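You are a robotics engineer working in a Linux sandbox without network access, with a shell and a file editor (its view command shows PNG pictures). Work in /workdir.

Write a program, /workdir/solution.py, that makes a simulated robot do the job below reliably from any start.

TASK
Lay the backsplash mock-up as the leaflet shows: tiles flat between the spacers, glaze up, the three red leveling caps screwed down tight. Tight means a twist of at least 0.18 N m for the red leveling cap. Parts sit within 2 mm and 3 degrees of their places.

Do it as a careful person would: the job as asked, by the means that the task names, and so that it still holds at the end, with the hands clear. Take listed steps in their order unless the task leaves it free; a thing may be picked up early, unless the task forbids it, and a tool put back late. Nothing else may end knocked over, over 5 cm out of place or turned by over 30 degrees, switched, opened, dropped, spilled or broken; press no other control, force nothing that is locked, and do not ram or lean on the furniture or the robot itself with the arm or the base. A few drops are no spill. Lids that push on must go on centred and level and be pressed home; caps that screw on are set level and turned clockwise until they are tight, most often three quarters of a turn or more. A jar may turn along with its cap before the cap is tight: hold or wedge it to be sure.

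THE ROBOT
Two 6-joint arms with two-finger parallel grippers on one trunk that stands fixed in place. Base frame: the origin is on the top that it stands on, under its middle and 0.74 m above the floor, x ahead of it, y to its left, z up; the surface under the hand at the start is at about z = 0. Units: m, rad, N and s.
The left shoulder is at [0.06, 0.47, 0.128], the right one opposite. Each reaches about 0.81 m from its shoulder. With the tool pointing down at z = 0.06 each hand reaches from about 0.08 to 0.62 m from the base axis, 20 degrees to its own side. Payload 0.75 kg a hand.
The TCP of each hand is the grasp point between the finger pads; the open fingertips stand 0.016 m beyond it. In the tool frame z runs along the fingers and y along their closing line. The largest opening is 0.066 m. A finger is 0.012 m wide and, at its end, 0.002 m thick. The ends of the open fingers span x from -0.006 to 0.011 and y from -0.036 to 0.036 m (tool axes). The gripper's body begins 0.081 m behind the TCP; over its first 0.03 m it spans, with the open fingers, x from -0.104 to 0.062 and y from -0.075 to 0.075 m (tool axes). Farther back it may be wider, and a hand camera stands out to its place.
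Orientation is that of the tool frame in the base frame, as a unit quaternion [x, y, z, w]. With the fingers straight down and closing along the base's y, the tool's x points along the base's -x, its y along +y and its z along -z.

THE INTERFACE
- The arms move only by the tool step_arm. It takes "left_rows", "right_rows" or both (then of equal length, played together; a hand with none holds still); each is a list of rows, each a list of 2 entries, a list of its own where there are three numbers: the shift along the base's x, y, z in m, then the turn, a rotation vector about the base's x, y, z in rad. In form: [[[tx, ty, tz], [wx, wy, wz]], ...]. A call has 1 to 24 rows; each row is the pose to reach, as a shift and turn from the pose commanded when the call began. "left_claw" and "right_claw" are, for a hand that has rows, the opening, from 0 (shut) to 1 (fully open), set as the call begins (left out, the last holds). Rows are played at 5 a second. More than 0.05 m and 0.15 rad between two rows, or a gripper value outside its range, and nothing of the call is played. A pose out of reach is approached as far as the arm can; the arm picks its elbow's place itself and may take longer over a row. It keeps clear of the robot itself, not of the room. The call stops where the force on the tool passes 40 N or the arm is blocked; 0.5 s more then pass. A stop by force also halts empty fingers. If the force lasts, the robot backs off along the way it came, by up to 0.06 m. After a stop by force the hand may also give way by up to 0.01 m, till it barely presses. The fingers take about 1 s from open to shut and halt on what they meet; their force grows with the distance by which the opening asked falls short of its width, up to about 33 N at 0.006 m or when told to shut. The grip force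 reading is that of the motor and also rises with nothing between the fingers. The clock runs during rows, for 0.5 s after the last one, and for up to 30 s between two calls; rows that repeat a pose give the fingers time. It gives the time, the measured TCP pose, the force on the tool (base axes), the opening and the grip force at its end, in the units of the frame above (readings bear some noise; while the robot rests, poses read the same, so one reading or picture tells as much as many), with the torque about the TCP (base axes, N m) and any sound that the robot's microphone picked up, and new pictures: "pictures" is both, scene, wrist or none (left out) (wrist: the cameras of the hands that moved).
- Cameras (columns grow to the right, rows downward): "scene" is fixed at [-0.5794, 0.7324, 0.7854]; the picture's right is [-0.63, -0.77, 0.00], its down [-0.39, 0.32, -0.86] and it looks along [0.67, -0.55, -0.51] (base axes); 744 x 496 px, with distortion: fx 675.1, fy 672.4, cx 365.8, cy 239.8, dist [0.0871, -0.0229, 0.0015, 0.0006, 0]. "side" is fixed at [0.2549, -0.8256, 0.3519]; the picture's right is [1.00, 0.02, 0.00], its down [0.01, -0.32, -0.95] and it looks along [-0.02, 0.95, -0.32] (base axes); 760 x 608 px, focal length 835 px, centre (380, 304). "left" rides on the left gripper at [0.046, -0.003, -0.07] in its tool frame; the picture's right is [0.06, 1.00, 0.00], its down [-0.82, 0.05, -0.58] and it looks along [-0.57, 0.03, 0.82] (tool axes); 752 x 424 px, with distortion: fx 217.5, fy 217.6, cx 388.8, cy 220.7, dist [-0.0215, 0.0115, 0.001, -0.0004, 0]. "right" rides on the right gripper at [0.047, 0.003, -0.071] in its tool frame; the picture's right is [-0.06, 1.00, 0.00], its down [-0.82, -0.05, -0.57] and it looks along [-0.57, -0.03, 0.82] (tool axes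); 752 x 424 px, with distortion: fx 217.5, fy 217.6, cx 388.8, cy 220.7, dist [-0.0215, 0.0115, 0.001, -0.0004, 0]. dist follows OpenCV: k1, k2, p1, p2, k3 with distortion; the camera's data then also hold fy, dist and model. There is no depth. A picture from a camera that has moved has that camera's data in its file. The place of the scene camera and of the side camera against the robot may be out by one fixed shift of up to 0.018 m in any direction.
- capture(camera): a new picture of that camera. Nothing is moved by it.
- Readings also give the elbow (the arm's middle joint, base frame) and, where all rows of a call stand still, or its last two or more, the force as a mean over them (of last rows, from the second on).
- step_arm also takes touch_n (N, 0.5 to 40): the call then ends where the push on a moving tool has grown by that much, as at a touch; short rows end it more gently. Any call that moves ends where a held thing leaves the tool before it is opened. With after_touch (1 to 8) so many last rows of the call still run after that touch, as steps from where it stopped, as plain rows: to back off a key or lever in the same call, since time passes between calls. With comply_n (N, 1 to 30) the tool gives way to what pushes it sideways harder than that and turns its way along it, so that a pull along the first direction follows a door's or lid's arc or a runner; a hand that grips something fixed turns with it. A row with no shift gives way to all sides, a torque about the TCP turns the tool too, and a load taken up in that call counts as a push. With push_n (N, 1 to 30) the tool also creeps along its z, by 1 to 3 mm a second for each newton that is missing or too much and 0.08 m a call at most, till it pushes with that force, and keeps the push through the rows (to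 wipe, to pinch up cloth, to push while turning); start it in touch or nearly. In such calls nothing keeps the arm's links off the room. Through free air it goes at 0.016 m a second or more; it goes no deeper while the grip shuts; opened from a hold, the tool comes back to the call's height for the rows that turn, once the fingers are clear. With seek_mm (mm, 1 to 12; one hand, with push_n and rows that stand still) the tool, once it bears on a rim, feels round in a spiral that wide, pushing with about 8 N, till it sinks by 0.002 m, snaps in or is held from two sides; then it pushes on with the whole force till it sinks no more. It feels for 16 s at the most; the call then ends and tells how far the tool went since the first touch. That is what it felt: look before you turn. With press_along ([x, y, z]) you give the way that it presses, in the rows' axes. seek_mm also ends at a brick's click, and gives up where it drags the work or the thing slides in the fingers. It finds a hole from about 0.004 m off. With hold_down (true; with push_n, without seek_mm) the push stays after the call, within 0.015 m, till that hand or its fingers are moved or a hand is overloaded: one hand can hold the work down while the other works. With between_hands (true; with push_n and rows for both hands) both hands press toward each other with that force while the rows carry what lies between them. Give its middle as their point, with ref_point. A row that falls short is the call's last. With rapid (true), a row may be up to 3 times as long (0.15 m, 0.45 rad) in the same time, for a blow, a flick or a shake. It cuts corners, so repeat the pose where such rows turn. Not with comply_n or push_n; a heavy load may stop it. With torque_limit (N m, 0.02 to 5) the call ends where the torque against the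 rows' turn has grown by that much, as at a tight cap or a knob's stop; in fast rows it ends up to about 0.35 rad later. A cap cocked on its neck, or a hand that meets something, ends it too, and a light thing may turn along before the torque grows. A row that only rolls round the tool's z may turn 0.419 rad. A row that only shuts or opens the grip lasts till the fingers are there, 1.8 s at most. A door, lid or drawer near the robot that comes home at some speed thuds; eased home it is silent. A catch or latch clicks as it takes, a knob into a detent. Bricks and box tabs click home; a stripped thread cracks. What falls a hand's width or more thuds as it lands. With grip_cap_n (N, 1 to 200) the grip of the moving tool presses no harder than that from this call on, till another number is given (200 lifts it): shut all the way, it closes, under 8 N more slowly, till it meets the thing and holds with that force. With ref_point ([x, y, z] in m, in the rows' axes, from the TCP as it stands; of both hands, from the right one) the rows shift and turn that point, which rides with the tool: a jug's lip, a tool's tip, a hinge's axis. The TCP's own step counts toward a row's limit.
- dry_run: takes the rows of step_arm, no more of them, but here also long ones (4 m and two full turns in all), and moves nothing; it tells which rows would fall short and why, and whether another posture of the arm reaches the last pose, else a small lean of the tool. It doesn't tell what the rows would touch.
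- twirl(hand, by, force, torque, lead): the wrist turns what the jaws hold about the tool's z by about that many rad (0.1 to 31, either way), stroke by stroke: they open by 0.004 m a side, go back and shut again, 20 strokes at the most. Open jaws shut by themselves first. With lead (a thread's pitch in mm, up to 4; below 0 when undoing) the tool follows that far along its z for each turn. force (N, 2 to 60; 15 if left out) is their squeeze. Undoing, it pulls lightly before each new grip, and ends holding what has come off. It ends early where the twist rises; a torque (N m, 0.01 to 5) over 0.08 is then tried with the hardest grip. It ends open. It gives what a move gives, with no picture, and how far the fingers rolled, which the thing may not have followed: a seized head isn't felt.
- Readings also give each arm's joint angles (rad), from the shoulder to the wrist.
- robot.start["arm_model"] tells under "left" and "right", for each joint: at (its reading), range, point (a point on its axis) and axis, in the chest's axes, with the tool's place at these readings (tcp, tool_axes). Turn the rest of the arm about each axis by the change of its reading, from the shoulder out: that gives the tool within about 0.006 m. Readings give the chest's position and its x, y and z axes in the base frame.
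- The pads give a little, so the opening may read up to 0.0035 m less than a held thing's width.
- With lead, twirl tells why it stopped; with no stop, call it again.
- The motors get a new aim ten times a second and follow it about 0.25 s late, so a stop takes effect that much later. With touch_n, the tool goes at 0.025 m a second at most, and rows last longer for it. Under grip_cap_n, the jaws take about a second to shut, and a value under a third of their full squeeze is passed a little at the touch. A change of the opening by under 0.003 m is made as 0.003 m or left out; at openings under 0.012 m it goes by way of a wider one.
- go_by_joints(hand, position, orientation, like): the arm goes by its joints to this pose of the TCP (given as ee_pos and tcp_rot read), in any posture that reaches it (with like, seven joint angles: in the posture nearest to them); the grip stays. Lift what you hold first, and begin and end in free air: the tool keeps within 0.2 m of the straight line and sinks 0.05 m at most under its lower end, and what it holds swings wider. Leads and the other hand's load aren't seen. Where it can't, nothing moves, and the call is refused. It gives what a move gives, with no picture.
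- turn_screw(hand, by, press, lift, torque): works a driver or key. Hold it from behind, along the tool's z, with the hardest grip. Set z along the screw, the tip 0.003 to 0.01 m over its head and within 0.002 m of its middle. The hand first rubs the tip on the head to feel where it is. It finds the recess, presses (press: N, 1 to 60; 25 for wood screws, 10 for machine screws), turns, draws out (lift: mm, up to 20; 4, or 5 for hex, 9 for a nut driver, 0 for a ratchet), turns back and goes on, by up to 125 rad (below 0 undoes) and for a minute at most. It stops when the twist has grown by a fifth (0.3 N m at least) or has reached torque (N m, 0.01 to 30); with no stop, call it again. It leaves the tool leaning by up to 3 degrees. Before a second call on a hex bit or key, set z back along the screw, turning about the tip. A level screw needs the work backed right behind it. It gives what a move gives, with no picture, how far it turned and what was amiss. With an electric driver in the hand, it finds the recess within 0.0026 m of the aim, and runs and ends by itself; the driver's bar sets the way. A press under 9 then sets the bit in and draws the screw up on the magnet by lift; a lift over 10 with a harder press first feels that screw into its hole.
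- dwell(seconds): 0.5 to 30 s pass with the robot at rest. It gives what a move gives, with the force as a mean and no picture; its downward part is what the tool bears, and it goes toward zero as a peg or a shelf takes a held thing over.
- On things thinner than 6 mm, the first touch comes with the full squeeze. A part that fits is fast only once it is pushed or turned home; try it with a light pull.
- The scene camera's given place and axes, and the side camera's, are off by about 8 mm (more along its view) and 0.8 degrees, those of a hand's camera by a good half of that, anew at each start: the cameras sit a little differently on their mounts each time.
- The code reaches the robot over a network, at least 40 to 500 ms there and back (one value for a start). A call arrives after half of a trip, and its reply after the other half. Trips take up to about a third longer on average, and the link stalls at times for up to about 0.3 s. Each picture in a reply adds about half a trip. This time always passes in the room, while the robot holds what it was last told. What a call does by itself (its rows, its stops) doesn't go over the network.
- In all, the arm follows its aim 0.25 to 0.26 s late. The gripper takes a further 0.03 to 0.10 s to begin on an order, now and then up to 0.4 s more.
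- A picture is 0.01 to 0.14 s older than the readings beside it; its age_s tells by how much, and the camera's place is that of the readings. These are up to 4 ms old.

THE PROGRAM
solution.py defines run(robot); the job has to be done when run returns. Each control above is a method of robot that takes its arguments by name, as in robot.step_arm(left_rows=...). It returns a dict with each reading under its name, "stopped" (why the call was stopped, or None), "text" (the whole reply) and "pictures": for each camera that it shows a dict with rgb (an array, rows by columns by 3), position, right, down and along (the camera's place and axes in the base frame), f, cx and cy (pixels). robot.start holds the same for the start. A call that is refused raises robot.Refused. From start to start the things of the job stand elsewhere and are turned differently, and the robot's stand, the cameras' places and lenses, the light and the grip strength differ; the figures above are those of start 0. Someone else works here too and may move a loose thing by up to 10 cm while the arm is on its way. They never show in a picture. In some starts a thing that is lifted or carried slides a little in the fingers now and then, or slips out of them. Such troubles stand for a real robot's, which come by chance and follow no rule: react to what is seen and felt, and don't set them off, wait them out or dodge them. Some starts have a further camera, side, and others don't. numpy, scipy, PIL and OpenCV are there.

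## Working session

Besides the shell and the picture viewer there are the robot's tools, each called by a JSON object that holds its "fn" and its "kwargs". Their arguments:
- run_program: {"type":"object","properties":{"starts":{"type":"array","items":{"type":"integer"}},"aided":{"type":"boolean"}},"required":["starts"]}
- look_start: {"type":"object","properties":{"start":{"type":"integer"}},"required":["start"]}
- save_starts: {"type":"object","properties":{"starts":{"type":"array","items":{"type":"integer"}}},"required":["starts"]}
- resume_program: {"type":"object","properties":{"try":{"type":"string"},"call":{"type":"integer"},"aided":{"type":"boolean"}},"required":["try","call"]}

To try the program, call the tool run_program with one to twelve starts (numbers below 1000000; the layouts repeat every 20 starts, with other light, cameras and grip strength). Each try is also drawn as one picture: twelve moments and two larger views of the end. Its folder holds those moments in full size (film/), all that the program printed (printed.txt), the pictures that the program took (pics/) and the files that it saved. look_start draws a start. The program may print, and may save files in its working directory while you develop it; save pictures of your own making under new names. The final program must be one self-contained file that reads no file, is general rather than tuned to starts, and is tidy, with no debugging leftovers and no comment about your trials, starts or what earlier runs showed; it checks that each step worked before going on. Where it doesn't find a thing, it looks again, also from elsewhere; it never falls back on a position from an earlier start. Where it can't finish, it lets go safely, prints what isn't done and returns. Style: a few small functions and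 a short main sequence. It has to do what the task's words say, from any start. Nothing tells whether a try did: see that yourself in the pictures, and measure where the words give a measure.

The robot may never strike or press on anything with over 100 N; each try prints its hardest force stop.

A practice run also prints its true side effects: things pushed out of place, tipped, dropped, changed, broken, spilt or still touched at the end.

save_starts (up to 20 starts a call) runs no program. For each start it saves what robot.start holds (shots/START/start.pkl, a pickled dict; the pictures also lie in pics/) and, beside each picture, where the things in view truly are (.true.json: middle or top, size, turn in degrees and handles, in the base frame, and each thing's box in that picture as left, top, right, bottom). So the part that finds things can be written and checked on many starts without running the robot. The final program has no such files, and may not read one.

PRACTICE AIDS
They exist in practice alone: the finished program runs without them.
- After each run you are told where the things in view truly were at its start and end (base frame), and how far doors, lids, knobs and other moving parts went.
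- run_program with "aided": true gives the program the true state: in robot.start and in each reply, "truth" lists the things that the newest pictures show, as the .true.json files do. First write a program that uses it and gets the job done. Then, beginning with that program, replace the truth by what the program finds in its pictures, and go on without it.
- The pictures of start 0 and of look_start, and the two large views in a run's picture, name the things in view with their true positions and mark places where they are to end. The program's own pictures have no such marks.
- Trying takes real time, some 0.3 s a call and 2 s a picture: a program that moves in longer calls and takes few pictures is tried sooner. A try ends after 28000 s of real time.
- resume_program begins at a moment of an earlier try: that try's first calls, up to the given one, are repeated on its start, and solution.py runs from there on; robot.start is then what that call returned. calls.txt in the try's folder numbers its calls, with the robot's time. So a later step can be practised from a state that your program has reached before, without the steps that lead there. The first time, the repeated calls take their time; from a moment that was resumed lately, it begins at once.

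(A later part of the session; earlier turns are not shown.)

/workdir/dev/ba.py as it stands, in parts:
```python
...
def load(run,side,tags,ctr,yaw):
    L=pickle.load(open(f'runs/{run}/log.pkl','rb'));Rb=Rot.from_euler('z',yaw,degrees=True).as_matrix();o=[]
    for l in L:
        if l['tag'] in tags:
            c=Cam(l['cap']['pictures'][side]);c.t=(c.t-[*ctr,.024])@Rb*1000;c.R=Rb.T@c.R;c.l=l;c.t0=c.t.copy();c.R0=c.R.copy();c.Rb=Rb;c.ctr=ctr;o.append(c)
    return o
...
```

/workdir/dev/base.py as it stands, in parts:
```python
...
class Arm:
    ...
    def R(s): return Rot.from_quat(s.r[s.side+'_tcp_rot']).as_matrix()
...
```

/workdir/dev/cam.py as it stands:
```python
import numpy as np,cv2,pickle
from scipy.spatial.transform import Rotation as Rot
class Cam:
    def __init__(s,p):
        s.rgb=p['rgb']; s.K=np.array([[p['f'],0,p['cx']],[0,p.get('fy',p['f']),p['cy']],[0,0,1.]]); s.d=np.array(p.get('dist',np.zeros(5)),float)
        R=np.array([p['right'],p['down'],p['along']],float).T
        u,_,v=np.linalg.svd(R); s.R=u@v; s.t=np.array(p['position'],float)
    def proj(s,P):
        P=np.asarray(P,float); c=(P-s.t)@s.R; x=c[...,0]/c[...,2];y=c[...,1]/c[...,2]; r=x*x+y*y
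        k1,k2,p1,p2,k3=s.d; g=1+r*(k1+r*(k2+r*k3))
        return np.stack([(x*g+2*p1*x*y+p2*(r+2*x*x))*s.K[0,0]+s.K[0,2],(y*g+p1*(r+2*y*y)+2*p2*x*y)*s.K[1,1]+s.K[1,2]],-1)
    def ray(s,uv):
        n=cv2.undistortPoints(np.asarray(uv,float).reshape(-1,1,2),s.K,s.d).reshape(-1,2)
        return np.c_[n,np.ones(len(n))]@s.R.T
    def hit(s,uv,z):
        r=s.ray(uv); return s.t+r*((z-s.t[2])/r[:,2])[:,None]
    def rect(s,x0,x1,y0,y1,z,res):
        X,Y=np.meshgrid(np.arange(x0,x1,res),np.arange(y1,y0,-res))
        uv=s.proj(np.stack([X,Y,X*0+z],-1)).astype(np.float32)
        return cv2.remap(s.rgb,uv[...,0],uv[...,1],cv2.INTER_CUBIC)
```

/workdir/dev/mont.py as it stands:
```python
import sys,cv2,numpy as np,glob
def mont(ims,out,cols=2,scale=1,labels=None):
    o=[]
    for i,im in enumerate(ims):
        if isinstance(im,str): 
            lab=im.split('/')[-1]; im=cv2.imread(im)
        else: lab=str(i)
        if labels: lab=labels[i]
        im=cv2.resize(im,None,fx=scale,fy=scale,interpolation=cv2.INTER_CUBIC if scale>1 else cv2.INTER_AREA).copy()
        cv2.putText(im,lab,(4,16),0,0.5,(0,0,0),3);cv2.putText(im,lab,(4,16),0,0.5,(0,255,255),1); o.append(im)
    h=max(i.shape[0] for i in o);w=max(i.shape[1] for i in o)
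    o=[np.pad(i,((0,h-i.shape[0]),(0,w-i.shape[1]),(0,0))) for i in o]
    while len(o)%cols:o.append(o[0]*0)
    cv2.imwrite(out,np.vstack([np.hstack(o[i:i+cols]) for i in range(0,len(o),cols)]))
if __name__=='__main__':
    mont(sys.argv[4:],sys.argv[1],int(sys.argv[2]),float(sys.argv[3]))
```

View /workdir/pics/a.png

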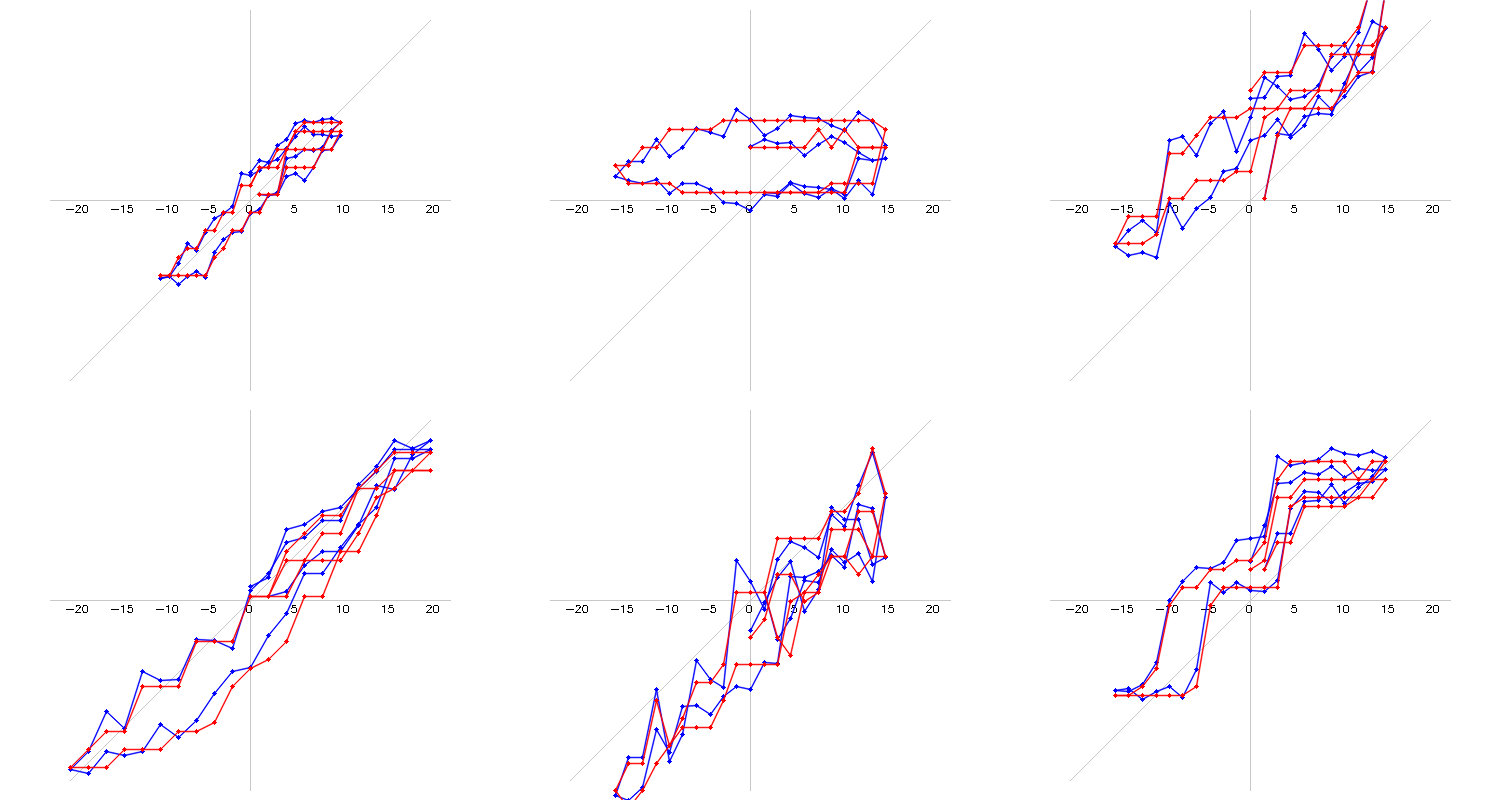

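```bash
cd /workdir; cat > dev/fcal.py <<'E'
import sys; sys.path.insert(0,'dev')
from ba import *
np.set_printoptions(suppress=True,linewidth=200)
p,cs=pickle.load(open('dev/ba.pkl','rb'))
def T(R,t): M=np.eye(4);M[:3,:3]=R;M[:3,3]=t;return M
def ex(x): return T(Rot.from_rotvec(x[:3]).as_matrix(),x[3:])
def tool(st,side): return T(Rot.from_quat(st[side+'_tcp_rot']).as_matrix(),np.array(st[side+'_ee_pos'])*1000)
roll=cs[8:18]
X0=np.mean([np.linalg.inv(tool(c.l['state'],'right'))@T(*(lambda k:(k.R,k.t*1000))(Cam(c.l['cap']['pictures']['right']))) for c in roll],0)
u,_,v=np.linalg.svd(X0[:3,:3]);X0[:3,:3]=u@v;print(X0.round(4))
def rollres(x):
    X=ex(x[:6])@X0;o=[]
    for c in roll:
        tl=T(c.R0,c.t0)@np.linalg.inv(X0);pv=T(np.eye(3),[0,0,110]);D=np.linalg.inv(pv@ex(x[6:12])@np.linalg.inv(pv)@tl@X)@T(c.R,c.t)
        o+=[Rot.from_matrix(D[:3,:3]).as_rotvec()*100,D[:3,3]]
    return np.concatenate(o)
r=least_squares(lambda x:np.r_[rollres(x),x[2]*100,x[5]],np.zeros(12));print('roll',np.degrees(r.x[:3]),r.x[3:6],np.degrees(r.x[6:9]),r.x[9:],r.fun.std());xr=r.x
L=[l for l in pickle.load(open('runs/004_start0/log.pkl','rb')) if l['tag']=='open' and l['state']['right_opening']>.02]
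fp=np.array([10.,-2,0, -2,0,-.5,.03, 10,1,.33,.45])
def lines(f,w):
    o=[]
    for s in(1,-1):
        m=np.array([1,s,1]);k=np.array([0,w/2,0])
        o.append(((k+[f[0]-1.5,f[2],16])*m,(k+[f[1]+1.5,f[2],16])*m,[0,0,1]))
        for x,y,dx,dy,h0,h1,n in((*f[3:7],2,40,[-1,0,1]),(*f[7:11],2,32,[1,s,1])):
            o.append(((k+[x+dx*h0,y+dy*h0,16-h0])*m,(k+[x+dx*h1,y+dy*h1,16-h1])*m,n))
    return o
def cam(l,X):
    c=Cam(l['cap']['pictures']['right']);c.R=X[:3,:3];c.t=X[:3,3];return c
def meas(l,X,f,rng):
    c=cam(l,X);g=gaussian_filter(c.rgb.mean(2),.6);out=[];w=l['state']['right_opening']*1000
    for i,(a,b,n) in enumerate(lines(f,w)):
        s=np.linspace(0,1,10 if i%3==0 else 25);P=a+s[:,None]*(b-a);uv=c.proj(P);tt=c.proj(P+(b-a)*.01)-uv;tt/=np.linalg.norm(tt,axis=1)[:,None];nn=tt[:,::-1]*[1,-1]
        want=[[-1 if i<3 else 1,0],[-1 if i<3 else 1,0],[0,-1]][i%3];nn*=np.sign(nn@want)[:,None]
        o=np.arange(-rng,rng+.01,.25);Q=uv[:,None]+o[None,:,None]*nn[:,None];gr=np.gradient(map_coordinates(g,[Q[...,1],Q[...,0]],order=3,prefilter=False),axis=1)*4;j=gr.argmax(1)
        for k in range(len(s)):
            if 0<j[k]<len(o)-1 and gr[k,j[k]]>8:
                A,B,D=gr[k,j[k]-1:j[k]+2];out.append((i,s[k],*(uv[k]+(o[j[k]]+.125*(A-D)/(A-2*B+D))*nn[k]),*nn[k]))
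    return np.array(out)
def rs(l,X,f,M):
    ln=lines(f,l['state']['right_opening']*1000);a=np.array([k[0] for k in ln]);b=np.array([k[1] for k in ln]);i=M[:,0].astype(int)
    return ((cam(l,X).proj(a[i]+M[:,1:2]*(b-a)[i])-M[:,2:4])*M[:,4:6]).sum(1)
# corner picks for a first guess
picks={0:[(220,122),(234,178),(658,96),(650,156)],2:[(304,628-512),(314,686-512),(575,612-512),(567,672-512)]}
def cr(y):
    x=xr[:6].copy();x[5]=y[2];o=[]
    for k,P in picks.items():
        w=L[k]['state']['right_opening']*500;o.append((cam(L[k],ex(x)@X0).proj([[y[0],-w,16],[y[1],-w,16],[y[0],w,16],[y[1],w,16]])-((np.array(P)+.5)/3.2-.5+[250,140])).ravel())
    return np.concatenate(o)
r=least_squares(cr,[10,-2,0]);print(r.x,r.fun.round(1));xr[5]=r.x[2];fp[[0,7]]=r.x[0];fp[[1,3]]=r.x[1]
x=np.r_[xr,fp]
for rng in(14,10,6,3,2,2):
    Ms=[meas(l,ex(x[:6])@X0,x[12:],rng) for l in L]
    def f(y): return np.concatenate([rs(l,ex(y[:6])@X0,y[12:],M) for l,M in zip(L,Ms)]+[rollres(y)*2,[(y[12]-y[19])*5,(y[13]-y[15])*5,(y[14]-y[16])*5]])
    r=least_squares(f,x,loss='cauchy',f_scale=rng/4,x_scale='jac');x=r.x;print(np.degrees(x[:3]).round(2),x[3:6].round(2),x[12:].round(3),np.median(abs(r.fun)).round(3))
ims=[]
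for l in L[:4]:
    c=cam(l,ex(x[:6])@X0);im=cv2.resize((255*(c.rgb[:,:,::-1]/255)**.6).astype(np.uint8),None,fx=2,fy=2,interpolation=cv2.INTER_CUBIC)
    for a,b,n in lines(x[12:],l['state']['right_opening']*1000):
        for u in c.proj(a+np.linspace(0,1,12)[:,None]*(b-a)): cv2.circle(im,tuple(np.round(((u+.5)*2-.5)*16).astype(int)),16,(0,0,255),-1,cv2.LINE_AA,4)
    ims.append(im[280:700,350:1200])
# straps
for i,k in((2,0),(2,1),(9,0),(9,1),(20,2),(23,1),(4,0),(10,2)):
    c=cs[i];sx,sy=[(0,25.5),(51,-25.5),(-51,-25.5)][k];sy+=p['y0']
    u0=c.proj([sx,sy,20.]).round().astype(int);sc=5;im=cv2.resize(c.rgb[:,:,::-1],None,fx=sc,fy=sc,interpolation=cv2.INTER_CUBIC)
    for dx in(-5,5):
        for dy in(-1,1):
            for z in(0,10,20,30,36,39):
                u=c.proj([sx+dx*(1 if z<39 else .5),sy+dy,z]);cv2.circle(im,tuple(np.round(((u+.5)*sc-.5)*16).astype(int)),20,(0,0,255) if dy<0 else (255,0,0),-1,cv2.LINE_AA,4)
    im=np.pad(im,((300,300),(300,300),(0,0)));ims.append(im[u0[1]*sc+100:u0[1]*sc+500,u0[0]*sc+88:u0[0]*sc+513])
mont(ims[:2],'pics/a.png',2);mont(ims[4:],'pics/b.png',4)
cv2.imwrite('pics/a.png',np.vstack([cv2.imread('pics/a.png'),cv2.imread('pics/b.png')]))
E
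python3 dev/fcal.py
```

```text
[[ -0.0605  -0.8165  -0.5741  47.003 ]
 [  0.9982  -0.0491  -0.0353   2.5711]
 [  0.0006  -0.5752   0.818  -71.3411]
 [  0.       0.       0.       1.    ]]
roll [ 0.27011158 -0.32015434 -0.01392805] [ 3.03402393  1.47725021 -0.03110089] [-3.15649157 -1.01693168 -0.27728305] [7.55500955 2.67150534 7.52117063] 0.2199726537103095
[  8.74382236  -1.10048004 -10.65639468] [-0.2 -0.4  0.1 -0.1  0.1  0.2  0.3  0.1 -0.2 -0.1  0.1 -0.2 -1.3  0.4  0.4  0.1]
[ 0.28 -0.32  0.22] [ 3.03  1.67 -8.86] [ 9.291 -0.768 -0.9   -0.769 -0.429 -0.455  0.131  9.287  4.264  0.184  0.521] 0.136
[ 0.26 -0.32  0.25] [  3.03   1.69 -10.29] [ 8.438 -0.832 -0.494 -0.832 -0.32  -0.399  0.114  8.438  3.118  0.209  0.394] 0.111
[ 0.27 -0.32  0.25] [  3.05   1.69 -11.28] [ 8.346 -1.106 -0.201 -1.106 -0.193 -0.376  0.106  8.346  2.518  0.197  0.441] 0.087
[ 0.29 -0.32  0.26] [  3.1    1.7  -11.26] [ 8.422 -1.066 -0.202 -1.066 -0.193 -0.376  0.106  8.422  2.434  0.197  0.444] 0.084
[ 0.3  -0.33  0.27] [  3.13   1.7  -11.26] [ 8.451 -1.041 -0.203 -1.041 -0.195 -0.376  0.106  8.451  2.411  0.196  0.446] 0.085
[ 0.3  -0.33  0.27] [  3.13   1.7  -11.26] [ 8.451 -1.041 -0.203 -1.041 -0.195 -0.376  0.106  8.451  2.41   0.196  0.446] 0.085
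```

View /workdir/pics/a.png

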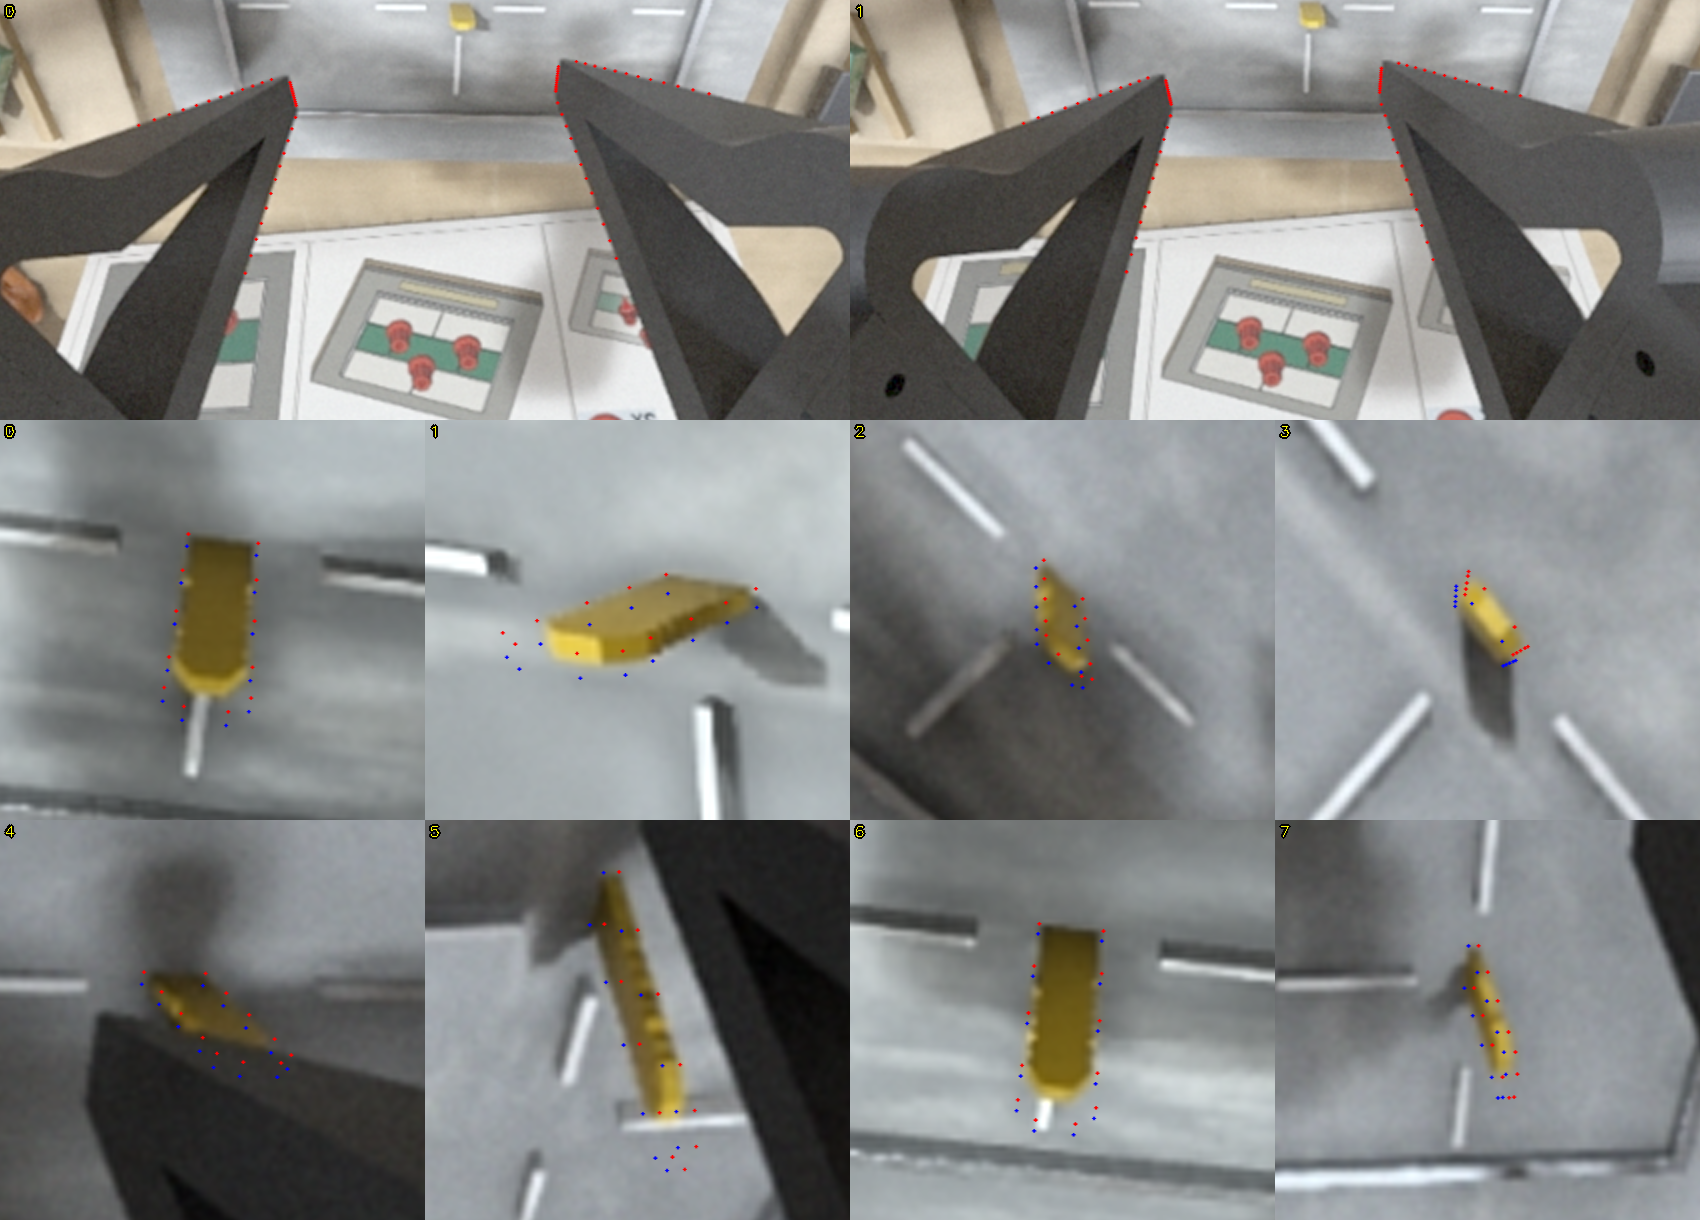

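```bash
cd /workdir; cat > dev/reach.py <<'E'
import json,glob,numpy as np
S={'L':np.array([60,470]),'R':np.array([60,-470])}
for s in range(20):
    b=[t for t in json.load(open(f'shots/{s}/pics/000_right.true.json'))['things'] if 'backer' in t['name']][0]
    a=np.radians(b['yaw']);R=np.array([[np.cos(a),-np.sin(a)],[np.sin(a),np.cos(a)]]);c=np.array(b['centre'][:2])*1000
    o=f"{s:2d} {b['yaw']:5.0f} |"
    for grp in([(-51,51),(51,51),(0,0),(-51,-51),(51,-51)],[(-76.5,0),(76.5,0)],[(0,25.5),(-51,-25.5),(51,-25.5)]):
        for x,y in grp:
            p=c+R@[x,y+5];o+=' %d/%d'%tuple(np.linalg.norm(p-S[k]) for k in 'LR')
        o+=' |'
    print(o)
E
python3 dev/reach.py; cat >> dev/fcal.py <<'E'
out=[]
for s in range(20):
    d=pickle.load(open(f'shots/{s}/start.pkl','rb'))
    for side in('left','right'):
        l=dict(cap=dict(pictures=dict(right=d['pictures'][side])),state=dict(right_opening=d[side+'_opening']));k=Cam(d['pictures'][side])
        Xn=np.linalg.inv(tool(d,side))@T(k.R,k.t*1000);best=None
        for y0 in([0,0,0],[0,0,-8],[4,0,-6],[-4,0,-6]):
            y=np.r_[0,0,0,y0].astype(float)
            for rng in(20,14,10,6,3,2):
                M=meas(l,ex(y)@Xn,x[12:],rng);y=least_squares(lambda y:np.r_[rs(l,ex(y)@Xn,x[12:],M),y[:3]*30],y,loss='cauchy',f_scale=rng/4,x_scale='jac').x
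            e=abs(rs(l,ex(y)@Xn,x[12:],M));n=(e<.5).sum()
            if best is None or n>best[0]:best=(n,y,np.median(e))
        y=best[1];out.append(np.r_[np.degrees(y[:3]),(ex(y)@Xn)[:3,3]-Xn[:3,3],best[0],best[2]])
out=np.array(out);print(out[:8].round(2));print(out.mean(0).round(2),out.std(0).round(2),out.min(0).round(2),out.max(0).round(2),sep='\n')
E
python3 dev/fcal.py | tail -12
```

```text
 0   -94 | 506/598 589/507 519/531 449/563 541/465 | 455/602 586/461 | 533/541 462/570 552/474 |
 1   -93 | 525/622 605/535 534/553 464/580 553/485 | 473/622 599/486 | 549/565 478/589 565/496 |
 2   176 | 614/506 564/459 544/526 532/595 474/555 | 588/563 507/499 | 566/503 552/572 496/531 |
 3   -83 | 533/630 621/556 552/559 485/570 580/487 | 484/620 622/501 | 564/575 495/584 589/503 |
 4   -89 | 515/607 601/522 532/537 463/561 557/468 | 465/605 600/472 | 544/550 474/571 567/480 |
 5   169 | 605/485 548/454 533/516 528/580 462/554 | 583/542 491/500 | 554/491 547/556 483/529 |
 6   -91 | 536/602 620/517 550/532 480/556 572/463 | 485/600 617/467 | 563/545 493/566 583/475 |
 7   173 | 608/489 557/450 538/515 528/581 467/548 | 583/546 500/493 | 559/491 547/558 489/524 |
 8  -168 | 598/531 572/460 534/532 503/604 472/543 | 560/584 518/486 | 558/513 526/585 497/521 |
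 9   -90 | 513/627 596/542 526/557 456/581 548/488 | 462/625 593/492 | 540/570 469/591 559/500 |
10     2 | 465/574 519/623 534/553 558/483 604/541 | 502/517 575/597 | 512/575 535/505 582/561 |
11   -92 | 497/609 581/519 511/541 442/571 535/474 | 446/612 579/472 | 524/552 454/579 545/484 |
12   173 | 625/508 569/463 554/530 547/597 483/560 | 602/565 512/504 | 575/506 566/575 504/536 |
13   177 | 583/523 535/479 513/545 501/613 443/575 | 557/580 478/519 | 535/522 521/590 466/551 |
14     3 | 436/595 489/643 505/573 530/503 574/559 | 473/538 545/615 | 483/595 506/526 552/579 |
15   -93 | 534/620 613/533 543/551 472/576 561/482 | 481/620 607/484 | 557/563 486/586 573/494 |
16    -2 | 446/584 504/625 516/556 537/489 586/536 | 480/527 560/593 | 494/579 513/512 565/558 |
17   -19 | 489/532 563/547 561/487 567/430 633/449 | 511/480 616/505 | 543/512 547/456 615/473 |
18   179 | 622/500 577/447 552/515 536/585 484/540 | 592/556 520/484 | 575/493 557/563 507/517 |
19   -85 | 553/574 644/497 577/502 511/518 608/431 | 507/566 648/444 | 587/518 520/530 615/446 |
[[ -0.19   0.33  -0.47   9.47  -2.82  -8.69 119.     0.06]
 [  0.26  -0.37   0.19   3.87   2.69 -10.64 117.     0.06]
 [ -0.27   0.44   0.03   4.17   2.62   0.92  93.     0.07]
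 [  0.16  -0.22  -0.03  -1.75  -0.55  -0.77 117.     0.08]
 [ -0.27  -0.07   0.43  -2.78  -1.65   4.04 108.     0.07]
 [  0.26   0.01  -0.28  -2.85   2.12   6.89 118.     0.07]
 [  0.05   0.04   0.17   3.05  -4.51  -7.77 101.     0.08]
 [  0.15  -0.36  -0.05   1.18   1.97  -1.57 119.     0.07]]
[ -0.04   0.01   0.04   0.32   0.23   0.06 108.6    0.08]
[ 0.53  0.34  0.9   3.91  3.28  5.34 10.69  0.02]
[ -1.08  -0.78  -0.89  -8.88  -6.78 -10.64  76.     0.06]
[  2.02   1.25   5.24   9.47   9.81  13.86 120.     0.18]
```

```bash
cd /workdir; ls -la . dev runs; cat dev/base.py; cat dev/cam.py
```

```text
.:
total 64
drwxr-xr-x  7 agent agent  4096 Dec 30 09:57 .
drwxr-xr-x 22 root  root   4096 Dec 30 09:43 ..
drwxr-xr-x  2 agent agent  4096 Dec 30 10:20 dev
drwxr-xr-x  2 agent agent  4096 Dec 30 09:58 pics
drwxr-xr-x  6 agent agent  4096 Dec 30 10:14 runs
drwxr-xr-x 22 agent agent  4096 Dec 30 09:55 shots
-rw-r--r--  1 agent agent  3527 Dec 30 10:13 solution.py
drwxr-xr-x  3 agent agent  4096 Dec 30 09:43 start0
-rw-r--r--  1 agent agent   562 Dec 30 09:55 tab.py
-rw-r--r--  1 agent agent 25820 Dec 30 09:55 tab.txt

dev:
total 27368
drwxr-xr-x 2 agent agent     4096 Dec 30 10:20 .
drwxr-xr-x 7 agent agent     4096 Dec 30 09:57 ..
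-rw-r--r-- 1 agent agent 27967826 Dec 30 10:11 ba.pkl
-rw-r--r-- 1 agent agent     5707 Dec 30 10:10 ba.py
-rw-r--r-- 1 agent agent     1822 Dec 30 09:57 base.py
-rw-r--r-- 1 agent agent     1160 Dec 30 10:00 cam.py
-rw-r--r-- 1 agent agent     1217 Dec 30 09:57 e1.py
-rw-r--r-- 1 agent agent     1229 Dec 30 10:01 e2.py
-rw-r--r-- 1 agent agent     1705 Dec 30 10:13 e3.py
-rw-r--r-- 1 agent agent     5831 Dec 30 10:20 fcal.py
-rw-r--r-- 1 agent agent      846 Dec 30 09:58 mont.py
-rw-r--r-- 1 agent agent      616 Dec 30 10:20 reach.py

runs:
total 24
drwxr-xr-x 6 agent agent 4096 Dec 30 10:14 .
drwxr-xr-x 7 agent agent 4096 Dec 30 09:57 ..
drwxr-xr-x 3 agent agent 4096 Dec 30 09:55 002_start1
drwxr-xr-x 4 agent agent 4096 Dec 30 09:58 003_start1
drwxr-xr-x 4 agent agent 4096 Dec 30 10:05 004_start0
drwxr-xr-x 4 agent agent 4096 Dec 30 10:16 005_start0
import pickle, time
import numpy as np, cv2
from scipy.spatial.transform import Rotation as Rot
LOG=[]
def down(yaw=0.0, pitch=0.0):
    return Rot.from_euler('z',yaw).as_matrix()@Rot.from_euler('y',pitch).as_matrix()@np.diag([-1.,1,-1])
class Arm:
    def __init__(s,robot,side):
        s.robot=robot; s.side=side; s.r=robot.start
    @property
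    def p(s): return np.array(s.r[s.side+'_ee_pos'])
    @property
    def R(s): return Rot.from_quat(s.r[s.side+'_tcp_rot']).as_matrix()
    @property
    def f(s): return np.array(s.r[s.side+'_contact_force'])
    def step(s,d=(0,0,0),w=(0,0,0),claw=None,v=0.04,vw=0.14,hold=0,tag='',**kw):
        d=np.array(d,float);w=np.array(w,float)
        n=int(max(1,np.ceil(np.linalg.norm(d)/v),np.ceil(np.linalg.norm(w)/vw)))
        k=int(np.ceil(n/(24-hold))); n=int(np.ceil(n/k))
        for j in range(k):
            rows=[[list(d/k*(i+1)/n),list(w/k*(i+1)/n)] for i in range(n)]
            rows+=[rows[-1]]*hold
            a={s.side+'_rows':rows}
            if claw is not None: a[s.side+'_claw']=claw
            s.r=s.robot.step_arm(**a,**kw)
        s.show(tag)
        return s.r
    def show(s,tag=''):
        r=s.r
        print(tag,s.side,'t',r['t'],'p',r[s.side+'_ee_pos'],'q',r[s.side+'_tcp_rot'],'F',r[s.side+'_contact_force'],'M',r[s.side+'_moment'],'op',r[s.side+'_opening'],r[s.side+'_grip_force'],r['stopped'])
    def go(s,p,R=None,n=1,**kw):
        for i in range(n):
            w=Rot.from_matrix(R@s.R.T).as_rotvec() if R is not None else np.zeros(3)
            s.step(np.array(p)-s.p,w,**kw)
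    def snap(s,tag='',cam=None):
        r=s.robot.capture(camera=cam or s.side)
        LOG.append(dict(tag=tag,side=s.side,cap=r,state={k:v for k,v in s.r.items() if k!='pictures'}))
        return r
def save():
    pickle.dump(LOG,open('log.pkl','wb'))
import numpy as np,cv2,pickle
from scipy.spatial.transform import Rotation as Rot
class Cam:
    def __init__(s,p):
        s.rgb=p['rgb']; s.K=np.array([[p['f'],0,p['cx']],[0,p.get('fy',p['f']),p['cy']],[0,0,1.]]); s.d=np.array(p.get('dist',np.zeros(5)),float)
        R=np.array([p['right'],p['down'],p['along']],float).T
        u,_,v=np.linalg.svd(R); s.R=u@v; s.t=np.array(p['position'],float)
    def proj(s,P):
        P=np.asarray(P,float); c=(P-s.t)@s.R; x=c[...,0]/c[...,2];y=c[...,1]/c[...,2]; r=x*x+y*y
        k1,k2,p1,p2,k3=s.d; g=1+r*(k1+r*(k2+r*k3))
        return np.stack([(x*g+2*p1*x*y+p2*(r+2*x*x))*s.K[0,0]+s.K[0,2],(y*g+p1*(r+2*y*y)+2*p2*x*y)*s.K[1,1]+s.K[1,2]],-1)
    def ray(s,uv):
        n=cv2.undistortPoints(np.asarray(uv,float).reshape(-1,1,2),s.K,s.d).reshape(-1,2)
        return np.c_[n,np.ones(len(n))]@s.R.T
    def hit(s,uv,z):
        r=s.ray(uv); return s.t+r*((z-s.t[2])/r[:,2])[:,None]
    def rect(s,x0,x1,y0,y1,z,res):
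        X,Y=np.meshgrid(np.arange(x0,x1,res),np.arange(y1,y0,-res))
        uv=s.proj(np.stack([X,Y,X*0+z],-1)).astype(np.float32)
        return cv2.remap(s.rgb,uv[...,0],uv[...,1],cv2.INTER_CUBIC)
```

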